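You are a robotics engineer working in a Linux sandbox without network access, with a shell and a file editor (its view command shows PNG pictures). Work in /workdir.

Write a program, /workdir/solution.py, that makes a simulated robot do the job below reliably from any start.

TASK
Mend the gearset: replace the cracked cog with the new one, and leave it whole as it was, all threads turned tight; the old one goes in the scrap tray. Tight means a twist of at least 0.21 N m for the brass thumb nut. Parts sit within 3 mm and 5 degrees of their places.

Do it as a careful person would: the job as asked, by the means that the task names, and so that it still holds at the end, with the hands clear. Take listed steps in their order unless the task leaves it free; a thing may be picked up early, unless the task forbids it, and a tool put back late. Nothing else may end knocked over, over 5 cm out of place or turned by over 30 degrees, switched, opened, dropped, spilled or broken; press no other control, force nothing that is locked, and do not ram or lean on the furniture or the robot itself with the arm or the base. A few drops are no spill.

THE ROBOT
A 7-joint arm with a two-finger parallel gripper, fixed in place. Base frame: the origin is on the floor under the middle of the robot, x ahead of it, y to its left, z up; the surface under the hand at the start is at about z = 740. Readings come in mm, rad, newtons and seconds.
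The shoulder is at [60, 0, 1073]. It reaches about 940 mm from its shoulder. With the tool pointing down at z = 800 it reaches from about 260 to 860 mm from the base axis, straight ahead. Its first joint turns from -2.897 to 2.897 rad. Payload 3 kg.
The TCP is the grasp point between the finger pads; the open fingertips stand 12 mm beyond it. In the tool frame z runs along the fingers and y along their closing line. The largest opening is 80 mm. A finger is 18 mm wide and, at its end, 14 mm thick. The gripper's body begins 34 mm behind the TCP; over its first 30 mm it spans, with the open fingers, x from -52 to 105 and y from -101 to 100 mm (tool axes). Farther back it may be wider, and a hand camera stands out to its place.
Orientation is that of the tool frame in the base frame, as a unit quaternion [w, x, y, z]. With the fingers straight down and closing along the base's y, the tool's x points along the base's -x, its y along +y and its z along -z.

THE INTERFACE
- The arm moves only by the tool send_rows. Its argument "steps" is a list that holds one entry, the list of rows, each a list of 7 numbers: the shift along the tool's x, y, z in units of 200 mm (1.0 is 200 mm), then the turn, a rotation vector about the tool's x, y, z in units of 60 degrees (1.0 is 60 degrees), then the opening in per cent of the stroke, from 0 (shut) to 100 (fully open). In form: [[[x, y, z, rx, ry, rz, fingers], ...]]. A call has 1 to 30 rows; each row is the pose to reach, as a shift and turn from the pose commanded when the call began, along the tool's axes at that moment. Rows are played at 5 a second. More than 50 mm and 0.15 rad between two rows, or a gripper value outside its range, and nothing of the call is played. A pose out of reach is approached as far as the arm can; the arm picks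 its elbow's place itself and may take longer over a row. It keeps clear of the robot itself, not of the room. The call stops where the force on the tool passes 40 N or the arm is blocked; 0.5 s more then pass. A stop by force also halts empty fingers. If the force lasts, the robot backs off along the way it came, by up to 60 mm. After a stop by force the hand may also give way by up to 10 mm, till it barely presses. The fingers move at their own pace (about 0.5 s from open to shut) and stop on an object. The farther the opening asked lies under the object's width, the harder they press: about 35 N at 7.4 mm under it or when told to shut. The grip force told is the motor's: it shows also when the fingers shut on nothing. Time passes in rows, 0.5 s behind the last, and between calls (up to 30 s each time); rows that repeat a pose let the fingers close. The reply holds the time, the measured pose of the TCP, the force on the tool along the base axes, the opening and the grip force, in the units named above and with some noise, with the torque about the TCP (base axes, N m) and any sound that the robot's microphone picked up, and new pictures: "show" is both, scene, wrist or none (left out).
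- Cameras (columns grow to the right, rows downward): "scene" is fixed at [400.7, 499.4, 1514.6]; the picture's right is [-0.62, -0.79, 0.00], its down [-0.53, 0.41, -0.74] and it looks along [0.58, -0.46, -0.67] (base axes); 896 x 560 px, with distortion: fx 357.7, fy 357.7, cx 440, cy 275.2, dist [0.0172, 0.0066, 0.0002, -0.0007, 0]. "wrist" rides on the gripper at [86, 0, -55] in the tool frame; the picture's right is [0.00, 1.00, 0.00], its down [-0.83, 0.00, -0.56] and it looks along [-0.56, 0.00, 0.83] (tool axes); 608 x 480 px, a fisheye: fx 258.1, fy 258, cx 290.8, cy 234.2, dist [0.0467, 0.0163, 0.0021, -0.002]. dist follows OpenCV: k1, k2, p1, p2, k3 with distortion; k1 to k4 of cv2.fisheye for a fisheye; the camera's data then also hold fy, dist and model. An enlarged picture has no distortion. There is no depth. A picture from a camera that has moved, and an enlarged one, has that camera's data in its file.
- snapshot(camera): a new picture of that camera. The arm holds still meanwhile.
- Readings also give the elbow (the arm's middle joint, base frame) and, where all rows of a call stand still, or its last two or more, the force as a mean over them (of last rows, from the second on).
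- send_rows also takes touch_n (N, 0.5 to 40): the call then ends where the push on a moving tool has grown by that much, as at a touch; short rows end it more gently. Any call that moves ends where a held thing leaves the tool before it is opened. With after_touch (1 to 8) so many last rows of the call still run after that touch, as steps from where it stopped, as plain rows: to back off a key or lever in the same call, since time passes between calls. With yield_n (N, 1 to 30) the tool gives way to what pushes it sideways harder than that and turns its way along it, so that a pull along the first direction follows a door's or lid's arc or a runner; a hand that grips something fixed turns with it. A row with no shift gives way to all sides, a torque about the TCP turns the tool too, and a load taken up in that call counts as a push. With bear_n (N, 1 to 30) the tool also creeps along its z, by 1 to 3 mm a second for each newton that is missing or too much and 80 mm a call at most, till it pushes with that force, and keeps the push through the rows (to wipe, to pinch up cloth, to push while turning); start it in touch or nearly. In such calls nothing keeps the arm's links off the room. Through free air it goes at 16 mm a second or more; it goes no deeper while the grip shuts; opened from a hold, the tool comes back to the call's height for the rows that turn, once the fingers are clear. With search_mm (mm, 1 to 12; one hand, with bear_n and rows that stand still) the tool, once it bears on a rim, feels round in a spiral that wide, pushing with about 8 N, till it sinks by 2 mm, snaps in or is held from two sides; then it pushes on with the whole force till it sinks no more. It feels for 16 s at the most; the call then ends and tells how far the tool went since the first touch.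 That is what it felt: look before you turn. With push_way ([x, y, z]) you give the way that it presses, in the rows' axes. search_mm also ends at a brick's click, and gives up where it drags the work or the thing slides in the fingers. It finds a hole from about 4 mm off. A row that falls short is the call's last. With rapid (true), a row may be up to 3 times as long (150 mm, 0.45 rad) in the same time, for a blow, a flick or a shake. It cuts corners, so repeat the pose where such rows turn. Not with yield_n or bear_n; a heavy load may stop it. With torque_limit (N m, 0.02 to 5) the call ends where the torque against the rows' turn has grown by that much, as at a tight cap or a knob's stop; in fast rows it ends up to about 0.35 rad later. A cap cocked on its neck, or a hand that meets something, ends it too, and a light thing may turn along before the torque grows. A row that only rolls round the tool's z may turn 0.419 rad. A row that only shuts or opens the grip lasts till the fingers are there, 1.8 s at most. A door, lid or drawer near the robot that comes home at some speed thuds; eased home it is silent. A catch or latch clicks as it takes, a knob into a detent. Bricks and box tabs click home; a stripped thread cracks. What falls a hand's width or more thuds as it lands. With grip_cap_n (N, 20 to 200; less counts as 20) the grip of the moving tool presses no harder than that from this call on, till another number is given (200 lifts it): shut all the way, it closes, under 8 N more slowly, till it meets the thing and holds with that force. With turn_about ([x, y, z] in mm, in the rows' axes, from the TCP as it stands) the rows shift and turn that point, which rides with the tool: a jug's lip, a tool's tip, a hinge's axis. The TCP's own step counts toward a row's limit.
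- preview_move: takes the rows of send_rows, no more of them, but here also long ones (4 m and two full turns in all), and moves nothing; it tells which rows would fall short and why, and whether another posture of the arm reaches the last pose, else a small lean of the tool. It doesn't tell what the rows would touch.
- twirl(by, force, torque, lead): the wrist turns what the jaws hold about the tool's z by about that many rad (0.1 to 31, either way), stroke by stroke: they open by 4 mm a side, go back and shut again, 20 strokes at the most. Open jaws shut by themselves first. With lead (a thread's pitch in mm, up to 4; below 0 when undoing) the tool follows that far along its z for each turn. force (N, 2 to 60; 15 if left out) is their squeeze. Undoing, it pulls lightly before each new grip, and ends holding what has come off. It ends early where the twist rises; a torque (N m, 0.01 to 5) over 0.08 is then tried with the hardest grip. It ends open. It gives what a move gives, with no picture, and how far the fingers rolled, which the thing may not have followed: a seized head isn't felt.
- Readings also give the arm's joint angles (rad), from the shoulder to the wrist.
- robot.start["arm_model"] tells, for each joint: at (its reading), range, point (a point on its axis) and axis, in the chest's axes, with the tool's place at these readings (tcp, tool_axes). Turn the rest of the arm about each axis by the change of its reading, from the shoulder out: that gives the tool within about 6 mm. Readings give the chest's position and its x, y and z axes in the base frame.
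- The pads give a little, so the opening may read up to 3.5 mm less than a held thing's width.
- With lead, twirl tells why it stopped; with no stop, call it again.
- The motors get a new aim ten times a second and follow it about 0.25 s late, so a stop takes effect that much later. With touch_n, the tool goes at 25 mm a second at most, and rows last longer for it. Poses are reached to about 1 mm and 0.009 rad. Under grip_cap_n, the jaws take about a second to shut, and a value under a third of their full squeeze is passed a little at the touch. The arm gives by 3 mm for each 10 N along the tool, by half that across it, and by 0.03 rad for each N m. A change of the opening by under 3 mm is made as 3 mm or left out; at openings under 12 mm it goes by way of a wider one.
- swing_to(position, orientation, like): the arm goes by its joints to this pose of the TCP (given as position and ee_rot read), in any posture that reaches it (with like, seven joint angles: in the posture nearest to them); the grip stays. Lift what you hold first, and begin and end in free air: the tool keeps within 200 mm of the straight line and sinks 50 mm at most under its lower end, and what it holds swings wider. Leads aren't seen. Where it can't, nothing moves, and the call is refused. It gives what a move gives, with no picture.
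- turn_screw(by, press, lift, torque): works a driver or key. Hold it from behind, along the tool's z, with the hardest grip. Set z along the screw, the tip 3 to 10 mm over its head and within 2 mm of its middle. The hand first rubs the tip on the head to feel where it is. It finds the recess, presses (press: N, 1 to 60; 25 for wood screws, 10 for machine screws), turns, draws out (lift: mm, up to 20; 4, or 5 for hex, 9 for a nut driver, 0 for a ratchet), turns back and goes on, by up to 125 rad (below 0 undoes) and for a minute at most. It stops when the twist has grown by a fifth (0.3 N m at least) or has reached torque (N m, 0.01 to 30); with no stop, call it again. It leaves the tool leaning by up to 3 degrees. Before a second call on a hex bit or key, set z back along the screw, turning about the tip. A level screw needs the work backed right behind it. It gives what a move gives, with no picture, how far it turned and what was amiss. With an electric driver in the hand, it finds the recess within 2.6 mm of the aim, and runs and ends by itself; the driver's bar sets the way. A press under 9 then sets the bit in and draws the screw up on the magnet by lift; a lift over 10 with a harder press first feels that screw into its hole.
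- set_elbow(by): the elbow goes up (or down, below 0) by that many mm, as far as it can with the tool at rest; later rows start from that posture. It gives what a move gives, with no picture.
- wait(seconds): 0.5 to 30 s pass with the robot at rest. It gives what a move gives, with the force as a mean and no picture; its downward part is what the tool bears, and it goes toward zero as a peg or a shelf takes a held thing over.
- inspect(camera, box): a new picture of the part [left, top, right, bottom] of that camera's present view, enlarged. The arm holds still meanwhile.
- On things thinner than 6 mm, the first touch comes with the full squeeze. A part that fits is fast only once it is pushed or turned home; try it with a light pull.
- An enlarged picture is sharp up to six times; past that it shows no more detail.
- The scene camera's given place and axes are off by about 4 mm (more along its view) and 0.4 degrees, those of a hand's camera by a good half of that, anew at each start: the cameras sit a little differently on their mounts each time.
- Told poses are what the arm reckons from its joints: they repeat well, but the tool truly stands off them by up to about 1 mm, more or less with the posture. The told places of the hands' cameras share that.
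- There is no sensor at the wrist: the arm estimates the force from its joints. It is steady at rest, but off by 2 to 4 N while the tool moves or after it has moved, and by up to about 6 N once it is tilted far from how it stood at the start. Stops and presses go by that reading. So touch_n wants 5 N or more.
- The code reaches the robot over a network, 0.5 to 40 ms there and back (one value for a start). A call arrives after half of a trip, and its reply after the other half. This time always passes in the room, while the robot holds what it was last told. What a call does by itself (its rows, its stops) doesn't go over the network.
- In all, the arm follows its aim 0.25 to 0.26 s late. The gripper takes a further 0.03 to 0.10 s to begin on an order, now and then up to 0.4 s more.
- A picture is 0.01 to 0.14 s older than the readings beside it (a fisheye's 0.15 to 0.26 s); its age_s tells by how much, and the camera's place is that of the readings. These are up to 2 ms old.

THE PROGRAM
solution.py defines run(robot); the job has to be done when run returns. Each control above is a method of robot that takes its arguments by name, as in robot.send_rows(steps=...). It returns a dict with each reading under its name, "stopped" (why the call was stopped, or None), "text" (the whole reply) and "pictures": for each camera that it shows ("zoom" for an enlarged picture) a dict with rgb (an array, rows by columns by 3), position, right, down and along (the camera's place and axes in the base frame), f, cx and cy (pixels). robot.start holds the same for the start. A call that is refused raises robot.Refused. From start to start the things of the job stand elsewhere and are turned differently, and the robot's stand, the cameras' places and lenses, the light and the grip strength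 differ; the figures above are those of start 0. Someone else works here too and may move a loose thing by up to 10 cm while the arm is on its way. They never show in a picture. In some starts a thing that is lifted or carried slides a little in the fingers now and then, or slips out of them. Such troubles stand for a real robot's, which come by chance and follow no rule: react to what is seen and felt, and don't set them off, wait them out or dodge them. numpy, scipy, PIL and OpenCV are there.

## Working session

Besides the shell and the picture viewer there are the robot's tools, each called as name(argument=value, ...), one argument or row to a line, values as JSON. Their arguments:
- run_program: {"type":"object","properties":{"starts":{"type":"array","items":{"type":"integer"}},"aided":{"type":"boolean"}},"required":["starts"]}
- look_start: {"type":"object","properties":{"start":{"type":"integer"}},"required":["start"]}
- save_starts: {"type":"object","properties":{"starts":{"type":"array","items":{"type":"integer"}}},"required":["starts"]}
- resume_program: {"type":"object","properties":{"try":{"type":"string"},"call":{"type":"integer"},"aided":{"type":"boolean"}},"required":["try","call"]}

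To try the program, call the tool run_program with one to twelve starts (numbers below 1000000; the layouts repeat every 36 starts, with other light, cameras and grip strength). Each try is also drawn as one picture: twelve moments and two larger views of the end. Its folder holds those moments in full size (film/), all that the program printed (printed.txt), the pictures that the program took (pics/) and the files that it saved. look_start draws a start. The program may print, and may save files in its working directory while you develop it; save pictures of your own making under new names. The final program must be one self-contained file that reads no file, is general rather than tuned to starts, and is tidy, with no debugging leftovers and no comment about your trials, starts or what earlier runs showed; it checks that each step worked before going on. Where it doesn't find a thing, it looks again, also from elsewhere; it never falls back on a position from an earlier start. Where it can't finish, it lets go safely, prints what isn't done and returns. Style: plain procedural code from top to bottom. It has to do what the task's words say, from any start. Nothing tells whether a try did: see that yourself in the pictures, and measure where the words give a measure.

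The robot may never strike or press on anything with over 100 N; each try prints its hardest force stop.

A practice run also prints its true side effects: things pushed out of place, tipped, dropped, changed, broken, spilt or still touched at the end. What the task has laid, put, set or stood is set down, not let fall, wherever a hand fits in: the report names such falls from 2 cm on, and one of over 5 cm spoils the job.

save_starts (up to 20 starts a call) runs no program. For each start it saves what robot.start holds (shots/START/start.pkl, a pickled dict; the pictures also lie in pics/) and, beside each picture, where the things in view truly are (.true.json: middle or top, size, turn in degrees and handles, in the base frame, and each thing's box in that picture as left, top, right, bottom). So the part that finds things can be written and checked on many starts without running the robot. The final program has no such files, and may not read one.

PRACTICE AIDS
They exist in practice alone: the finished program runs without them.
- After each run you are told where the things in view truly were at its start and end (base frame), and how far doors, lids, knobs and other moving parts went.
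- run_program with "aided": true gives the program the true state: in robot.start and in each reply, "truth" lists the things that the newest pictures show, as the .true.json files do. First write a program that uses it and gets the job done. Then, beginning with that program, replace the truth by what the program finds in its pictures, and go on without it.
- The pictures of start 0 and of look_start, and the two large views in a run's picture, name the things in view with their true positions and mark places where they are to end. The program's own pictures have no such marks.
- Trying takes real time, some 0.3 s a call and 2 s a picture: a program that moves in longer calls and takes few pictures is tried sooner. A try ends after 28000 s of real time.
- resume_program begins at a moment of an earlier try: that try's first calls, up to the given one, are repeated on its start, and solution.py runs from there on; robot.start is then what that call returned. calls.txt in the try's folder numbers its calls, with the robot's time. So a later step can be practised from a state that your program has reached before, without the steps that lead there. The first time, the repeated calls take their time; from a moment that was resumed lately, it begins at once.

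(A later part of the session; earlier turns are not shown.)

run_program(
  starts=[146,150,152,160,163,171,174,178],
  aided=true,
)

```text
start 146: the program ran to its end; ended at 1070 s after 347 calls; force stops 0; side effects: none; picture: runs/032_start146/film.png
truly, at the start (base frame, mm): ring gear middle [685.0, 245.0, 762.0], turned -90.0 degrees; sun gear middle [685.0, 245.0, 792.0], turned -90.0 degrees; cog middle [524.0, 409.0, 756.0], turned -149.0 degrees; cog middle [707.0, 207.0, 770.0], turned -60.0 degrees; cog middle [707.0, 283.0, 770.0], turned 60.0 degrees; clear guard middle [685.0, 245.0, 801.0], turned -90.0 degrees; brass thumb nut middle [685.0, 349.0, 803.0], turned -90.0 degrees; brass thumb nut middle [685.0, 141.0, 803.0], turned -90.0 degrees; red hand knob middle [685.0, 245.0, 823.0], turned -90.0 degrees; cracked cog middle [641.0, 245.0, 770.0], turned -180.0 degrees; scrap tray top [741.0, 10.0, 744.0], turned -84.0 degrees
truly, at the end (base frame, mm): ring gear middle [685.0, 245.0, 762.0], turned -90.0 degrees; sun gear middle [685.0, 245.0, 792.0], turned -90.0 degrees; cog middle [641.0, 245.0, 770.0], turned -137.0 degrees; cog middle [707.0, 207.0, 770.0], turned -61.0 degrees; cog middle [707.0, 283.0, 770.0], turned 60.0 degrees; clear guard middle [686.0, 246.0, 801.0], turned -90.0 degrees; brass thumb nut middle [619.0, 462.0, 748.0], turned 9.0 degrees; brass thumb nut middle [500.0, 69.0, 748.0], turned -97.0 degrees; red hand knob middle [580.0, 17.0, 748.0], turned -77.0 degrees; cracked cog middle [743.0, 9.0, 760.0], turned 16.0 degrees; scrap tray top [741.0, 10.0, 744.0], turned -84.0 degrees; leaflet middle [920.0, 244.0, 873.0], turned -91.0 degrees; scrap tray middle [741.0, 10.0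, 755.0], turned -84.0 degrees
Stopped: enough. Not done: tighten the first nut; tighten the second nut; press the knob on.
drops 6
calls 347 sim 1070.2

start 150: the program ran to its end; ended at 702 s after 193 calls; force stops 0; side effects: none; picture: runs/032_start150/film.png
truly, at the start (base frame, mm): ring gear middle [685.0, 95.0, 762.0], turned -90.0 degrees; sun gear middle [685.0, 95.0, 792.0], turned -90.0 degrees; cog middle [703.0, 403.0, 756.0], turned 15.0 degrees; cog middle [707.0, 57.0, 770.0], turned -60.0 degrees; cog middle [707.0, 133.0, 770.0], turned 60.0 degrees; clear guard middle [685.0, 95.0, 801.0], turned -90.0 degrees; brass thumb nut middle [685.0, 199.0, 803.0], turned -90.0 degrees; brass thumb nut middle [685.0, -9.0, 803.0], turned -90.0 degrees; red hand knob middle [685.0, 95.0, 823.0], turned -90.0 degrees; cracked cog middle [641.0, 95.0, 770.0], turned 180.0 degrees; scrap tray top [771.0, -197.0, 744.0], turned -116.0 degrees
truly, at the end (base frame, mm): ring gear middle [685.0, 95.0, 762.0], turned -90.0 degrees; sun gear middle [685.0, 95.0, 792.0], turned -89.0 degrees; cog middle [641.0, 95.0, 770.0], turned 57.0 degrees; cog middle [707.0, 56.0, 770.0], turned -60.0 degrees; cog middle [707.0, 133.0, 770.0], turned 60.0 degrees; clear guard middle [686.0, 95.0, 801.0], turned -90.0 degrees; brass thumb nut middle [621.0, 319.0, 748.0], turned 53.0 degrees; brass thumb nut middle [629.0, -122.0, 748.0], turned 146.0 degrees; red hand knob middle [494.0, -41.0, 748.0], turned -65.0 degrees; cracked cog middle [772.0, -197.0, 760.0], turned 149.0 degrees; scrap tray top [771.0, -197.0, 744.0], turned -116.0 degrees; leaflet middle [940.0, 131.0, 873.0], turned -89.0 degrees; scrap tray middle [771.0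, -197.0, 755.0], turned -116.0 degrees
Stopped: enough. Not done: tighten the first nut; tighten the second nut; press the knob on.
drops 2
calls 193 sim 702.0

start 152: the program ran to its end; ended at 925 s after 302 calls; force stops 0; side effects: none; picture: runs/032_start152/film.png
truly, at the start (base frame, mm): ring gear middle [608.0, 332.0, 762.0], turned 135.0 degrees; sun gear middle [608.0, 332.0, 792.0], turned 135.0 degrees; cog middle [831.0, 192.0, 756.0], turned -45.0 degrees; cog middle [566.0, 344.0, 770.0], turned 165.0 degrees; cog middle [620.0, 290.0, 770.0], turned -75.0 degrees; clear guard middle [608.0, 332.0, 801.0], turned 135.0 degrees; brass thumb nut middle [682.0, 259.0, 803.0], turned 135.0 degrees; brass thumb nut middle [535.0, 406.0, 803.0], turned 135.0 degrees; red hand knob middle [608.0, 332.0, 823.0], turned 135.0 degrees; cracked cog middle [639.0, 363.0, 770.0], turned 45.0 degrees; scrap tray top [288.0, 429.0, 744.0], turned 98.0 degrees; leaflet middle [455.0, 134.0, 873.0], turned 137.0 degrees; scrap tray middle [288.0, 429.0, 755.0], turned 98.0 degrees
truly, at the end (base frame, mm): ring gear middle [608.0, 332.0, 762.0], turned 135.0 degrees; sun gear middle [608.0, 332.0, 792.0], turned 135.0 degrees; cog middle [639.0, 363.0, 770.0], turned 125.0 degrees; cog middle [566.0, 344.0, 770.0], turned 165.0 degrees; cog middle [620.0, 290.0, 770.0], turned -75.0 degrees; clear guard middle [608.0, 332.0, 801.0], turned 135.0 degrees; brass thumb nut middle [773.0, 21.0, 748.0], turned 176.0 degrees; brass thumb nut middle [268.0, 592.0, 748.0], turned 111.0 degrees; red hand knob middle [745.0, 117.0, 748.0], turned 85.0 degrees; cracked cog middle [284.0, 428.0, 760.0], turned 137.0 degrees; scrap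 tray top [288.0, 429.0, 744.0], turned 98.0 degrees; leaflet middle [455.0, 134.0, 873.0], turned 137.0 degrees; scrap tray middle [288.0, 429.0, 755.0], turned 98.0 degrees
Stopped: enough. Not done: tighten the first nut; tighten the second nut; press the knob on.
drops 6
calls 302 sim 924.8

start 160: the program ran to its end; ended at 893 s after 235 calls; force stops 0; side effects: none; picture: runs/032_start160/film.png
truly, at the start (base frame, mm): ring gear middle [295.0, 665.0, 762.0], turned -180.0 degrees; sun gear middle [295.0, 665.0, 792.0], turned -180.0 degrees; cog middle [562.0, 548.0, 756.0], turned 18.0 degrees; cog middle [257.0, 643.0, 770.0], turned -150.0 degrees; cog middle [333.0, 643.0, 770.0], turned -30.0 degrees; clear guard middle [295.0, 665.0, 801.0], turned 180.0 degrees; brass thumb nut middle [399.0, 665.0, 803.0], turned -180.0 degrees; brass thumb nut middle [191.0, 665.0, 803.0], turned -180.0 degrees; red hand knob middle [295.0, 665.0, 823.0], turned -180.0 degrees; cracked cog middle [295.0, 709.0, 770.0], turned 90.0 degrees; scrap tray top [65.0, 637.0, 744.0], turned -148.0 degrees; leaflet middle [286.0, 436.0, 873.0], turned -179.0 degrees; scrap tray middle [65.0, 637.0, 755.0], turned -148.0 degrees
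truly, at the end (base frame, mm): ring gear middle [294.0, 665.0, 762.0], turned -180.0 degrees; sun gear middle [295.0, 665.0, 792.0], turned -178.0 degrees; cog middle [562.0, 548.0, 756.0], turned 18.0 degrees; cog middle [257.0, 643.0, 770.0], turned -150.0 degrees; cog middle [333.0, 643.0, 770.0], turned -30.0 degrees; clear guard middle [-89.0, 450.0, 751.0], turned -177.0 degrees; red hand knob middle [-113.0, 675.0, 748.0], turned -136.0 degrees; cracked cog middle [266.0, 703.0, 775.0], turned 76.0 degrees; scrap tray top [65.0, 637.0, 744.0], turned -148.0 degrees; scrap tray middle [65.0, 637.0, 755.0], turned -148.0 degrees; leaflet middle [286.0, 436.0, 873.0], turned -179.0 degrees
Stopped: there is no room to put the cracked cog down. Not done: put the cracked cog in the scrap tray; fit the new cog; put the guard back; tighten the first nut; tighten the second nut; press the knob on.
drops 4
calls 235 sim 893.3

start 163: the program ran to its end; ended at 990 s after 317 calls; force stops 0; side effects: none; picture: runs/032_start163/film.png
truly, at the start (base frame, mm): ring gear middle [488.0, 622.0, 762.0], turned -45.0 degrees; sun gear middle [488.0, 622.0, 792.0], turned -45.0 degrees; cog middle [401.0, 386.0, 756.0], turned 126.0 degrees; cog middle [530.0, 611.0, 770.0], turned -15.0 degrees; cog middle [476.0, 665.0, 770.0], turned 105.0 degrees; clear guard middle [488.0, 622.0, 801.0], turned -45.0 degrees; brass thumb nut middle [414.0, 696.0, 803.0], turned -45.0 degrees; brass thumb nut middle [561.0, 549.0, 803.0], turned -45.0 degrees; red hand knob middle [488.0, 622.0, 823.0], turned -45.0 degrees; cracked cog middle [457.0, 591.0, 770.0], turned -135.0 degrees; scrap tray top [771.0, 384.0, 744.0], turned -78.0 degrees
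truly, at the end (base frame, mm): ring gear middle [487.0, 623.0, 762.0], turned -45.0 degrees; sun gear middle [488.0, 622.0, 792.0], turned -44.0 degrees; cog middle [457.0, 592.0, 770.0], turned 162.0 degrees; cog middle [530.0, 611.0, 770.0], turned -15.0 degrees; cog middle [476.0, 665.0, 770.0], turned 105.0 degrees; clear guard middle [488.0, 622.0, 801.0], turned -45.0 degrees; brass thumb nut middle [251.0, 690.0, 748.0], turned 69.0 degrees; brass thumb nut middle [511.0, 385.0, 748.0], turned 3.0 degrees; red hand knob middle [601.0, 419.0, 748.0], turned -22.0 degrees; cracked cog middle [765.0, 369.0, 760.0], turned -138.0 degrees; scrap tray top [771.0, 384.0, 744.0], turned -78.0 degrees; leaflet middle [649.0, 801.0, 873.0], turned -44.0 degrees; scrap tray middle [771.0, 384.0, 755.0], turned -78.0 degrees
Stopped: enough. Not done: tighten the first nut; tighten the second nut; press the knob on.
drops 6
calls 317 sim 989.7

start 171: the program ran to its end; ended at 992 s after 315 calls; force stops 0; side effects: none; picture: runs/032_start171/film.png
truly, at the start (base frame, mm): ring gear middle [346.0, 693.0, 762.0], turned -45.0 degrees; sun gear middle [346.0, 693.0, 792.0], turned -45.0 degrees; cog middle [166.0, 803.0, 756.0], turned -5.0 degrees; cog middle [389.0, 682.0, 770.0], turned -15.0 degrees; cog middle [335.0, 736.0, 770.0], turned 105.0 degrees; clear guard middle [346.0, 693.0, 801.0], turned -45.0 degrees; brass thumb nut middle [273.0, 767.0, 803.0], turned -45.0 degrees; brass thumb nut middle [420.0, 620.0, 803.0], turned -45.0 degrees; red hand knob middle [346.0, 693.0, 823.0], turned -45.0 degrees; cracked cog middle [315.0, 662.0, 770.0], turned -135.0 degrees; scrap tray top [565.0, 502.0, 744.0], turned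 -50.0 degrees
truly, at the end (base frame, mm): ring gear middle [345.0, 693.0, 762.0], turned -46.0 degrees; sun gear middle [346.0, 693.0, 792.0], turned -40.0 degrees; cog middle [315.0, 662.0, 770.0], turned 0.0 degrees; cog middle [389.0, 682.0, 770.0], turned -20.0 degrees; cog middle [335.0, 736.0, 770.0], turned 103.0 degrees; clear guard middle [346.0, 693.0, 801.0], turned -44.0 degrees; brass thumb nut middle [24.0, 642.0, 748.0], turned 22.0 degrees; brass thumb nut middle [419.0, 461.0, 748.0], turned -29.0 degrees; red hand knob middle [98.0, 704.0, 748.0], turned -9.0 degrees; cracked cog middle [568.0, 506.0, 760.0], turned 30.0 degrees; scrap tray top [565.0, 502.0, 744.0], turned -50.0 degrees; leaflet middle [446.0, 910.0, 873.0], turned -48.0 degrees; scrap tray middle [565.0, 502.0, 755.0], turned -50.0 degrees
Stopped: enough. Not done: tighten the first nut; tighten the second nut; press the knob on.
drops 4
calls 315 sim 992.1

start 174: the program ran to its end; ended at 975 s after 330 calls; force stops 0; side effects: none; picture: runs/032_start174/film.png
truly, at the start (base frame, mm): ring gear middle [685.0, 245.0, 762.0], turned -90.0 degrees; sun gear middle [685.0, 245.0, 792.0], turned -90.0 degrees; cog middle [700.0, 450.0, 756.0], turned 73.0 degrees; cog middle [707.0, 207.0, 770.0], turned -60.0 degrees; cog middle [707.0, 283.0, 770.0], turned 60.0 degrees; clear guard middle [685.0, 245.0, 801.0], turned -90.0 degrees; brass thumb nut middle [685.0, 349.0, 803.0], turned -90.0 degrees; brass thumb nut middle [685.0, 141.0, 803.0], turned -90.0 degrees; red hand knob middle [685.0, 245.0, 823.0], turned -90.0 degrees; cracked cog middle [641.0, 245.0, 770.0], turned -180.0 degrees; scrap tray top [780.0, 5.0, 744.0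], turned -108.0 degrees; scrap tray middle [780.0, 5.0, 755.0], turned -108.0 degrees
truly, at the end (base frame, mm): ring gear middle [686.0, 245.0, 762.0], turned -90.0 degrees; sun gear middle [685.0, 245.0, 792.0], turned -90.0 degrees; cog middle [641.0, 245.0, 770.0], turned 100.0 degrees; cog middle [707.0, 207.0, 770.0], turned -60.0 degrees; cog middle [707.0, 283.0, 770.0], turned 60.0 degrees; clear guard middle [685.0, 246.0, 801.0], turned -90.0 degrees; brass thumb nut middle [590.0, 461.0, 748.0], turned -154.0 degrees; brass thumb nut middle [526.0, 69.0, 748.0], turned -6.0 degrees; red hand knob middle [622.0, 21.0, 748.0], turned -94.0 degrees; cracked cog middle [782.0, 5.0, 760.0], turned -178.0 degrees; scrap tray top [780.0, 5.0, 744.0], turned -108.0 degrees; leaflet middle [907.0, 317.0, 873.0], turned -86.0 degrees; scrap tray middle [780.0, 5.0, 755.0], turned -108.0 degrees
Again: the fingers did not get hold of the guard.
Stopped: enough. Not done: tighten the first nut; tighten the second nut; press the knob on.
drops 6
calls 330 sim 975.4

start 178: the program ran to its end; ended at 1115 s after 313 calls; force stops 0; side effects: none; picture: runs/032_start178/film.png
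truly, at the start (base frame, mm): ring gear middle [452.0, 658.0, 762.0], turned -45.0 degrees; sun gear middle [452.0, 658.0, 792.0], turned -45.0 degrees; cog middle [349.0, 450.0, 756.0], turned 84.0 degrees; cog middle [495.0, 646.0, 770.0], turned -15.0 degrees; cog middle [441.0, 700.0, 770.0], turned 105.0 degrees; clear guard middle [452.0, 658.0, 801.0], turned -45.0 degrees; brass thumb nut middle [379.0, 731.0, 803.0], turned -45.0 degrees; brass thumb nut middle [526.0, 584.0, 803.0], turned -45.0 degrees; red hand knob middle [452.0, 658.0, 823.0], turned -45.0 degrees; cracked cog middle [421.0, 627.0, 770.0], turned -135.0 degrees; scrap tray top [722.0, 410.0, 744.0], turned -84.0 degrees
truly, at the end (base frame, mm): ring gear middle [453.0, 658.0, 762.0], turned -45.0 degrees; sun gear middle [453.0, 658.0, 792.0], turned -43.0 degrees; cog middle [349.0, 435.0, 756.0], turned 89.0 degrees; cog middle [495.0, 647.0, 770.0], turned -17.0 degrees; cog middle [441.0, 701.0, 770.0], turned 105.0 degrees; clear guard middle [195.0, 548.0, 751.0], turned -37.0 degrees; brass thumb nut middle [226.0, 738.0, 748.0], turned 33.0 degrees; brass thumb nut middle [464.0, 420.0, 748.0], turned 33.0 degrees; red hand knob middle [555.0, 444.0, 748.0], turned -18.0 degrees; cracked cog middle [466.0, 615.0, 775.0], turned -50.0 degrees; leaflet middle [669.0, 809.0, 873.0], turned -44.0 degrees
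Again: the hand cannot get at the cracked cog.
Again: the hand cannot get at the cracked cog.
Again: the hand cannot get at the cracked cog.
Again: the hand cannot get at the cracked cog.
Again: the hand cannot get at the cracked cog.
Again: the hand cannot get at the cracked cog.
Again: the hand cannot get at the cracked cog.
Again: the hand cannot get at the cracked cog.
Again: the hand cannot get at the cracked cog.
Stopped: a step went wrong too often. Not done: put the cracked cog in the scrap tray; fit the new cog; put the guard back; tighten the first nut; tighten the second nut; press the knob on.
drops 3
calls 313 sim 1114.8
```

```bash
cd /workdir; ls; cat mk.sh; wc -l src/*.py
```

```text
__pycache__
devlib.py
e1.py
e2.py
e3.py
e4.py
e5.py
e6.py
e7.py
mk.sh
mont.py
pics
reach.py
runs
shots
solution.py
src
src_020
src_023
src_024
src_026b
start0
summ.py
tmp
vis.py
#!/bin/bash
# ./mk.sh [extra files]: dev build; ./mk.sh final: clean build
cd /workdir
if [ "$1" = final ]; then cat src/p[1-5].py > solution.py; else cat src/p[1-5].py src/dev.py "$@" > solution.py; fi
python3 -m py_compile solution.py && (python3 -m pyflakes solution.py 2>/dev/null | grep -v redefinition | head)
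   74 src/dev.py
  258 src/p1.py
  242 src/p2.py
  268 src/p3.py
  458 src/p4.py
  343 src/p5.py
 1643 total
```

```bash
cd /workdir; cat src/p4.py
```

```text
# ---------------------------------------------------------------- finding parts

def seat(job, xy, z):
    return job.gearset @ pose([*xy, z])


def add_part(job, name, kind, where, known=True):
    part = SimpleNamespace(name=name, kind=kind, pose=where, known=known, fell=False,
                           grip=None, blocked=[], skew=0)
    job.parts.append(part)
    return part


def others(job, part):
    return [other for other in job.parts if other is not part and other is not job.held and other.known]


def on_table(part):
    return abs(part.pose[2, 3] - TABLE) < 0.1 and tilt_of(part.pose) < 0.1


def sightings(job, part, view):
    """Where the patches that could be the part would lie on the table, the likeliest first."""
    mask, taken = own_colour(part.kind, view, others(job, part))
    patches = blobs(view, binary_fill_holes(mask & ~taken), TABLE + part.kind.height / 2)
    top = job.spots[job.room > 0]
    middles = [middle for middle, width in patches
               if 0.9 < width / part.kind.radius < 3.1 and not behind_leaflet(job.leaflet, view.pose[:3, 3], middle)
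               and np.linalg.norm(top - middle, axis=1).min() < 130
               and np.linalg.norm(middle[:2] - SHOULDER[:2]) < 950]
    return sorted(middles, key=lambda middle: np.linalg.norm(middle - part.pose[:3, 3]))[:4]


def fit_on_table(job, part, view, guess):
    kind = part.kind
    where, agreement = fit_part(kind, [view], upright(guess, TABLE, yaw_of(part.pose)),
                                [20, 20, 0, 0, 0, 0 if kind is GUARD else 180], others(job, part))
    if kind is GUARD:
        where, ears_seen = turn_guard_to_ears(view, where)
        agreement *= ears_seen
    return where, agreement


def sight(job, part):
    """Look for a part that stands on the table, at or near its place, from where the hand is."""
    view = look(job)
    for guess in [part.pose[:3, 3]] + sightings(job, part, view)[:2]:
        where, agreement = fit_on_table(job, part, view, guess)
        if agreement > 0.7 and np.linalg.norm(where[:2, 3] - guess[:2]) > 3:
            where, agreement = fit_on_table(job, part, view, where[:3, 3])
        if agreement > 0.8:
            part.pose = where
            return True
    part.known = False
    return False


def spot_part(job, part, views):
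    """The upright pose, on the table or above it, that agrees best with the views."""
    kind = part.kind
    seen = [(view.pose[:3, 3], middle) for view in views for middle in sightings(job, part, view)]
    middles = [middle for _, middle in seen]
    for (eye, middle), (other_eye, other_middle) in combinations(seen, 2):
        ways = np.c_[middle - eye, other_eye - other_middle]
        share = np.linalg.lstsq(ways, other_eye - eye, rcond=None)[0]
        point = eye + share[0] * ways[:, 0]
        if np.linalg.norm(ways @ share - other_eye + eye) < 10 and TABLE < point[2] < SHAFT_TOP + 30:
            middles.insert(0, point)
    fits = [(part.pose, 0.0)]
    for i, middle in enumerate(middles):
        if all(np.linalg.norm(middle - earlier) > 10 for earlier in middles[:i]):
            showing = [view for view in views if not behind_leaflet(job.leaflet, view.pose[:3, 3], middle)]
            guess = upright(middle, middle[2] - kind.height / 2, yaw_of(part.pose))
            fits.append(fit_part(kind, showing, guess, [20, 20, 5, 0, 0, 180 * (kind is TRAY)], others(job, part)))
    return max(fits, key=lambda fit: fit[1])


def views_round(job, place, height, turns, back=0):
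    """Pictures of a place from several sides, from the given height above it or as low as there is room."""
    views = []
    for turn in sorted(turns, key=lambda turn: abs(bearing(place) + turn - job.state[5])):
        yaw = bearing(place) + turn
        for z in np.arange(place[2] + height, HIGH + 1, 20):
            state = level_state(place - back * spin(yaw)[:, 0], z, yaw, 770)
            if clearance(obstacles(job), state, 80) > 10:
                break
        travel(job, state)
        views.append(look(job))
    return views


def overview(job):
    """Pictures of the whole table from high above it."""
    out = job.gearset[:2, 3] - SHOULDER[:2]
    views = []
    go(job, np.r_[level_state(job.state, HIGH, 0, 760)[:3], 0, 0, job.state[5]])
    for side, yaw in ((0, 0), (27, 180), (0, 180), (-27, 180)):
        place = SHOULDER[:2] + spin(side)[:2, :2] @ out
        go(job, level_state(place, HIGH, bearing(place) + yaw, 690))
        views.append(look(job))
    return views


def in_tray(job, where):
    return job.tray.known and (np.abs(placed(np.linalg.inv(job.tray.pose), where[:3, 3])) < [56, 46, 40]).all()


def doubt(job, kind, where):
    """How unlikely a pose is for hanging over, or sinking into, the surfaces that could bear the part."""
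    beyond = np.max(np.abs(placed(np.linalg.inv(job.gearset), where[:3, 3])[:2]) - BASE.half)
    levels = [PLATE, GEAR_TOP, NUT_SEAT] if beyond < 8 else []
    if beyond > -max(kind.half):
        levels.append(TABLE + 4 if kind is not TRAY and in_tray(job, where) else TABLE)
    gaps = lowest(kind, where) - np.array(levels)
    return 0.012 * min(np.abs(gaps).min(), 5) + 0.02 * max(0, -gaps.max() - 3)


def examine(job, part, views, guess):
    """The part's pose however it may lie, and how well that agrees with the views."""
    kind = part.kind
    middle = placed(guess, [0, 0, kind.height / 2])

    def refined(where):
        return fit_part(kind, views, where, [10, 10, 10, 20, 20, 0 if kind is GUARD else 180], others(job, part))

    def merit(fit):
        return fit[1] - doubt(job, kind, fit[0])

    tips = [(0, 0)] + [(180, 0)] * (kind in (COG, NUT))
    tips += [(tip, side) for tip in (45, 90, 130) for side in range(0, 360, 45)
             if kind in (COG, NUT) or (kind is KNOB and tip <= 90)]
    fits = []
    for tip, side in tips:
        lying = spin(tip, spin(side)[:, 0]) @ spin(yaw_of(guess))
        fits.append(refined(pose(middle, lying) @ pose([0, 0, -kind.height / 2])))
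        if len(fits) >= 2 and max(map(merit, fits[:2])) > 0.92:
            break
    return max((refined(where) for where, _ in sorted(fits, key=merit)[-3:]), key=merit)


def settled(job, kind, where):
    """A measured pose put right by what is possible: the guard's wide rim stays above the table, and a part
    that is all but upright stands on the table, or on its pin, stud or shaft, if it is that close."""
    if kind is KNOB and tilt_of(where) > 90:
        where = turned(where @ pose([0, 0, KNOB.height]), 180, (1, 0, 0))
    while kind is GUARD and tilt_of(where) > 2 and lowest(kind, where) < TABLE:
        where = pose(where[:3, 3], spin(-1, spin(heading(where[:2, 2]))[:, 1]) @ where[:3, :3])
    if tilt_of(where) >= 10:
        return where
    for axle in PINS if kind is COG else STUDS if kind is NUT else [(0, 0)]:
        if apart(where, seat(job, axle, 0)) < 5:
            return upright(seat(job, axle, 0)[:2, 3], where[2, 3], yaw_of(where))
    return upright(where[:2, 3], TABLE if abs(where[2, 3] - TABLE) < 3 else where[2, 3], yaw_of(where))


def spot_on_table(job, part, views):
    """Learn from the views where a part stands on the table. Gives whether they show it."""
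    where, agreement = spot_part(job, part, views)
    if agreement > 0.6:
        part.pose, part.known = upright(where[:3, 3], TABLE, yaw_of(where)), True
    return agreement > 0.6


def search(job, part):
    """Find a part that has slipped or been moved: near its last place first, then on the whole table."""
    job.opening = 0 if job.held else 80
    for wide in (False, True, True):
        views = overview(job) if wide else views_round(job, np.r_[part.pose[:2, 3], TABLE], 170, (-60, 60))
        where, agreement = spot_part(job, part, views)
        if agreement < 0.4:
            continue
        part.pose = where
        if part is not job.tray and apart(where, job.tray.pose) < 160:
            spot_on_table(job, job.tray, views)
        turns, part.skew = np.array([-60, 60, 180]) - part.skew, (part.skew + 40) % 120
        views = views_round(job, where[:3, 3], 80 + 50 * (part.kind in (GUARD, TRAY)), turns, 30)
        where, agreement = examine(job, part, views, where)
        if agreement > 0.65:
            part.pose, part.known = settled(job, part.kind, where), True
            return
    raise Stuck(f"the {part.name} cannot be found")


# ---------------------------------------------------------------- taking and putting down

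def roomiest(job, part, options, opening):
    """Of the options (tool pose, cost, anything), the state and last entry of the one that is
    in reach and has the best balance of room and cost. None if none will do."""
    low, tall = obstacles(job, part)
    best, best_cost = None, np.inf
    for tool, cost, extra in sorted(options, key=lambda option: option[1]):
        if cost - 20 > best_cost:
            break
        state = state_of(tool, bearing(tool[:3, 3]) + 45)
        cost += 0.015 * abs(state[5] - job.state[5]) + 0.03 * max(0, abs(state[5] - bearing(state) - 45) - 110)
        if reachable(state) and reachable(raised(state, HOVER)):
            room = clearance((low[low[:, 2] > state[2] - 12.5], tall), state, opening)
            if room > 1 and cost - min(room, 20) < best_cost:
                best, best_cost = (state, extra), cost - min(room, 20)
    return best


def rim_grasps(part, grip_z, from_above):
    """Tool poses in the part's frame that close on its rim, each with its cost: from above its top,
    or from any side, best so that the hand can then turn it upright."""
    kind = part.kind
    if 8 < tilt_of(part.pose) < 172:
        turns = heading(part.pose[2, :2]) + np.arange(0, 360, 30 if from_above else 180)
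    else:
        turns = (90, 270) if kind is GUARD else range(0, 360, 36 if kind is KNOB else 10)
    for turn in turns:
        for pitch in range(-32, 33, 4) if from_above else range(-178, 180, 4):
            height = grip_z + from_above * 9 * abs(np.sin(np.radians(pitch)))
            grasp = turned(pose([0, 0, height], spin(turn) @ DOWN), pitch, (0, 1, 0))
            lean = lean_of(part.pose @ grasp)
            cost = 3 * abs(pitch) + lean if from_above else 4 * max(0, pitch - 46, -pitch - 22) + 0.3 * lean
            yield grasp, cost


def face_grasps(part):
    """Tool poses in the part's frame that close on its top and its underside, each with its cost."""
    for turn in range(0, 360, 10):
        for side in (-90, 90):
            grasp = pose([0, 0, part.kind.height / 2], spin(turn) @ spin(side, (1, 0, 0)))
            yield grasp, lean_of(part.pose @ grasp)


def plan_grasp(job, part):
    """Choose the grip and the opening: if need be a shallow or narrow one, and not along a line that was blocked.
    Gives the state from which to take the part and the tool's pose in the part's frame, or None."""
    kind, ground = part.kind, lowest(part.kind, part.pose)
    (top_width, top_z), (side_width, side_z) = kind.grips[0], kind.grips[-1]
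    ways = [(top_width, 3, list(rim_grasps(part, top_z, True))),
            (side_width, 20, list(rim_grasps(part, side_z, False)))]
    if tilt_of(part.pose) >= 35:
        ways = ways[::-1] + [(kind.height, 6, list(face_grasps(part)))]
    manners = [(16, 0, part.blocked), (16, 6.5, part.blocked), (8, 0, part.blocked), (16, 0, part.blocked[2:])]
    for (spare, shallow, shunned), (width, most_rise, grasps) in product(manners, ways):
        options = []
        for grasp, cost in grasps:
            tool = part.pose @ grasp
            rise = ground + tip_depth(tool, width + spare) + 1.2 - tool[2, 3]
            if lean_of(tool) < 52 and rise < most_rise and all(abs(tool[:3, 1] @ line) < 0.94 for line in shunned):
                tool[2, 3] += max(rise, 0) + shallow
                cost += 4 * (tool[:3, 1] @ job.tool[:3, 1] < 0.98)
                options.append((tool, cost, np.linalg.inv(part.pose) @ tool))
        best = roomiest(job, part, options, width + spare)
        if best:
            part.grip, job.opening = width, width + spare
            return best


def plan_shove(job, part):
    """The first and last state of a push with the shut fingertips that brings the part to more room."""
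    kind, things = part.kind, obstacles(job, part)
    middle, ground = placed(part.pose, [0, 0, kind.height / 2]), lowest(kind, part.pose)
    walls = np.vstack(things)
    walls = walls[walls[:, 2] > ground + 3, :2]
    pushes = []
    for way in circle(1, 0, 24):
        track = middle[:2] + np.outer([0, 10, 20, 30, 40], way[:2])
        room = cdist(track, walls).min(1)
        if room.min() > min(room[0] - 1.5, kind.span):
            pushes.append((max(0, np.linalg.norm(track[-1] - SHOULDER[:2]) - 760) - room[-1], way))
    heights = [] if kind is GUARD else np.arange(3, min(25, 2 * (middle[2] - ground) - 5), 7)
    for _, way in sorted(pushes, key=lambda push: push[0]):
        for lean, height, yaw in product((0, 15, -15, 30, 45), heights, (0, 180, 90, 270)):
            tool = leaning_tool(middle - (kind.span + 17) * way, lean, heading(way) - bearing(middle) + yaw)
            tool[2, 3] = ground + height + tip_depth(tool, 0)
            start = state_of(tool, bearing(middle) + 45)
            states = [raised(start, HOVER), start] + between(start, start + np.r_[50 * way, 0, 0, 0], 17, 1)
            if all(reachable(state) and clearance(things, state, 0) > 1 for state in states):
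                return start, states[-1]
    raise Trouble(f"the hand cannot get at the {part.name}")


def shove(job, part):
    part.known, part.blocked = False, []
    start, end = plan_shove(job, part)
    set_fingers(job, 0)
    travel(job, raised(start, HOVER))
    if lower(job, start) < 2.5:
        play(job, between(job.state, end, 2.5, 3), touch_n=10)
    go(job, raised(job.state, HOVER))


def reach_for(job, part):
    """Bring the open fingers round the part, following it if it has moved."""
    for _ in range(6):
        if not part.known:
            search(job, part)
        plan = plan_grasp(job, part)
        if plan is None:
            shove(job, part)
            continue
        state, grasp = plan
        travel(job, raised(state, HOVER))
        if on_table(part) and not sight(job, part):
            continue
        seen = state_of(part.pose @ grasp, state[5])
        if np.abs(seen - state).max() > 10 or not reachable(seen, 1):
            continue
        go(job, raised(seen, 30))
        short = lower(job, seen)
        if short < 6:
            if short > 2:
                go(job, raised(job.state, 1))
            return
        part.blocked.append(job.tool[:3, 1])
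        part.known = False
        go(job, raised(job.state, HOVER))
    raise Trouble(f"the fingers did not get round the {part.name}")


def hold(job, part):
    """Shut the fingers on the part, which draws it to their middle."""
    set_fingers(job, 0)
    if abs(job.width - part.grip) > 3.5:
        part.known = False
        raise Trouble(f"the fingers did not get hold of the {part.name}")
    job.in_hand = np.linalg.inv(job.tool) @ part.pose
    job.in_hand[1, 3] -= placed(job.in_hand, [0, 0, part.kind.height / 2])[1]
    job.held, part.known, part.fell, part.blocked = part, True, False, []


def check_grip(job):
    """Look whether the part that hangs in the fingers has slid down, and allow for that."""
    part = job.held
    if lean_of(job.in_hand) > 35:
        return
    view = look(job)
    seen, agreement = fit_part(part.kind, [view], part.pose, [0, 0, 8, 0, 0, 0], held=True)
    if agreement > 0.75:
        part.pose, job.in_hand = seen, np.linalg.inv(job.tool) @ seen


def lift(job, by):
    goal = raised(job.state, by)
    if play(job, between(job.state, goal, 6, 3))["stopped"] and job.state[2] < goal[2] - 6:
        raise Trouble(f"the {job.held.name} does not come free")


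def take(job, part):
    reach_for(job, part)
    hold(job, part)
    lift(job, 20 if lowest(part.kind, part.pose) < TABLE + 3 else np.clip(SHAFT_TOP + 8 - part.pose[2, 3], 20, HOVER))


def let_go(job, where):
    """Open the fingers from the part, which then stands at the given pose, and rise from it."""
    part, job.held = job.held, None
    part.pose = where
    set_fingers(job, part.grip + 14)
    go(job, raised(job.state, HOVER))


def parking(job, part, reserved=()):
    """Bare places on the table, near the part and in easy reach, with room for it and the hand. The best first."""
    room = job.room
    taken = [(other.pose[:3, 3], np.hypot(*other.kind.half) if other.kind is TRAY else max(other.kind.half))
             for other in others(job, part) if other.kind is not BASE]
    for place, radius in taken + list(reserved):
        room = np.minimum(room, np.linalg.norm(job.spots[:, :2] - place[:2], axis=1) - radius)
    spare = room - max(part.kind.half)
    out = np.linalg.norm(job.spots[:, :2] - SHOULDER[:2], axis=1)
    easy = 160 if tilt_of(part.pose) < 35 else 30
    cost = (np.linalg.norm(job.spots[:, :2] - part.pose[:2, 3], axis=1) + 2 * np.maximum(0, np.abs(out - 550) - easy)
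            + 5 * np.maximum(0, (25 if part.kind is GUARD else 55) - spare))
    order = [i for i in np.argsort(cost) if spare[i] > (0 if part.kind is GUARD else 25) and 330 < out[i] < 785]
    things = obstacles(job, part)
    width, grip_z = part.kind.grips[0]
    for spot in job.spots[order]:
        states = [level_state(spot, TABLE + grip_z, yaw) for yaw in range(0, 360, 45)]
        if tilt_of(part.pose) >= 35:
            level = tool_pose(level_state(spot, TABLE + 30, bearing(spot)))
            leaning = [state_of(turned(level, pitch, (0, 1, 0)), bearing(spot)) for pitch in (-26, 50)]
            if not all(reachable(raised(state, HOVER)) and clearance(things, state, 60) > 12 for state in leaning):
                continue
        if sum(clearance(things, state, width + 16) > 15 for state in states) >= 4:
            return spot
    raise Stuck(f"there is no room to put the {part.name} down")


def resting_poses(job, place, z):
    """Options for setting the held part down at a place, as upright as the hand can turn it."""
    part, options = job.held, []
    for lean, yaw in product(range(-52, 29, 4), range(0, 360, 15)):
        tool = leaning_tool(place, lean, yaw)
        where = tool @ job.in_hand
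        middle = placed(where, [0, 0, part.kind.height / 2])
        tool[:3, 3] += np.r_[place[:2] - middle[:2], z - lowest(part.kind, where)]
        if tool[2, 3] - tip_depth(tool, part.grip + 14) > z + 0.5:
            options.append((tool, 4 * tilt_of(where) + 0.3 * abs(lean), tool @ job.in_hand))
    return options


def hover_over(job, options, height):
    """Carry the held part over the best of the options. Gives the state that puts it there, and its pose then."""
    best = roomiest(job, job.held, options, job.held.grip + 14)
    if best is None:
        raise Trouble(f"the hand has no room to put the {job.held.name} there")
    state, where = best
    travel(job, raised(state, height))
    check_grip(job)
    return state_of(where @ np.linalg.inv(job.in_hand), state[5]), where


def set_down(job, state, z):
    """Lower the held part till it touches down at height z, and let it go."""
    part = job.held
    go(job, raised(state, 22))
    if not -8 < lower(job, raised(state, -10), 6) - 10 < 8 + 0.1 * part.kind.half[0]:
        go(job, raised(state, 35))
        raise Trouble(f"the {part.name} did not touch down where it should")
    part.known = tilt_of(part.pose) < 8
    let_go(job, upright(part.pose[:3, 3], z, yaw_of(part.pose)))


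def park(job, reserved=()):
    """Set the held part down on the table, and look where it stands."""
    part, reserved = job.held, list(reserved)
    for _ in range(4):
        spot = parking(job, part, reserved)
        try:
            set_down(job, hover_over(job, resting_poses(job, spot, TABLE), 35)[0], TABLE)
        except Trouble:
            if not job.held:
                raise
            reserved.append((spot, 30))
            continue
        if part.known:
            sight(job, part)
        return
    raise Stuck(f"the {part.name} cannot be put down")


def persist(job, step, *args):
    """Do a step, and after a slip or a miss free the hand and do it again."""
    for _ in range(10):
        try:
            if job.held:
                park(job)
            return step(job, *args)
        except Trouble as trouble:
            print(f"Again: {trouble}.")
            back_off(job)
    raise Stuck("a step went wrong too often")


def back_off(job):
    try:
        if not job.held:
            set_fingers(job, min(80, job.width + 12))
        go(job, raised(job.state, np.clip(SHAFT_TOP + 45 - job.state[2], 0, HOVER + 20)))
    except Trouble as trouble:
        print(f"While backing off, {trouble}.")
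```

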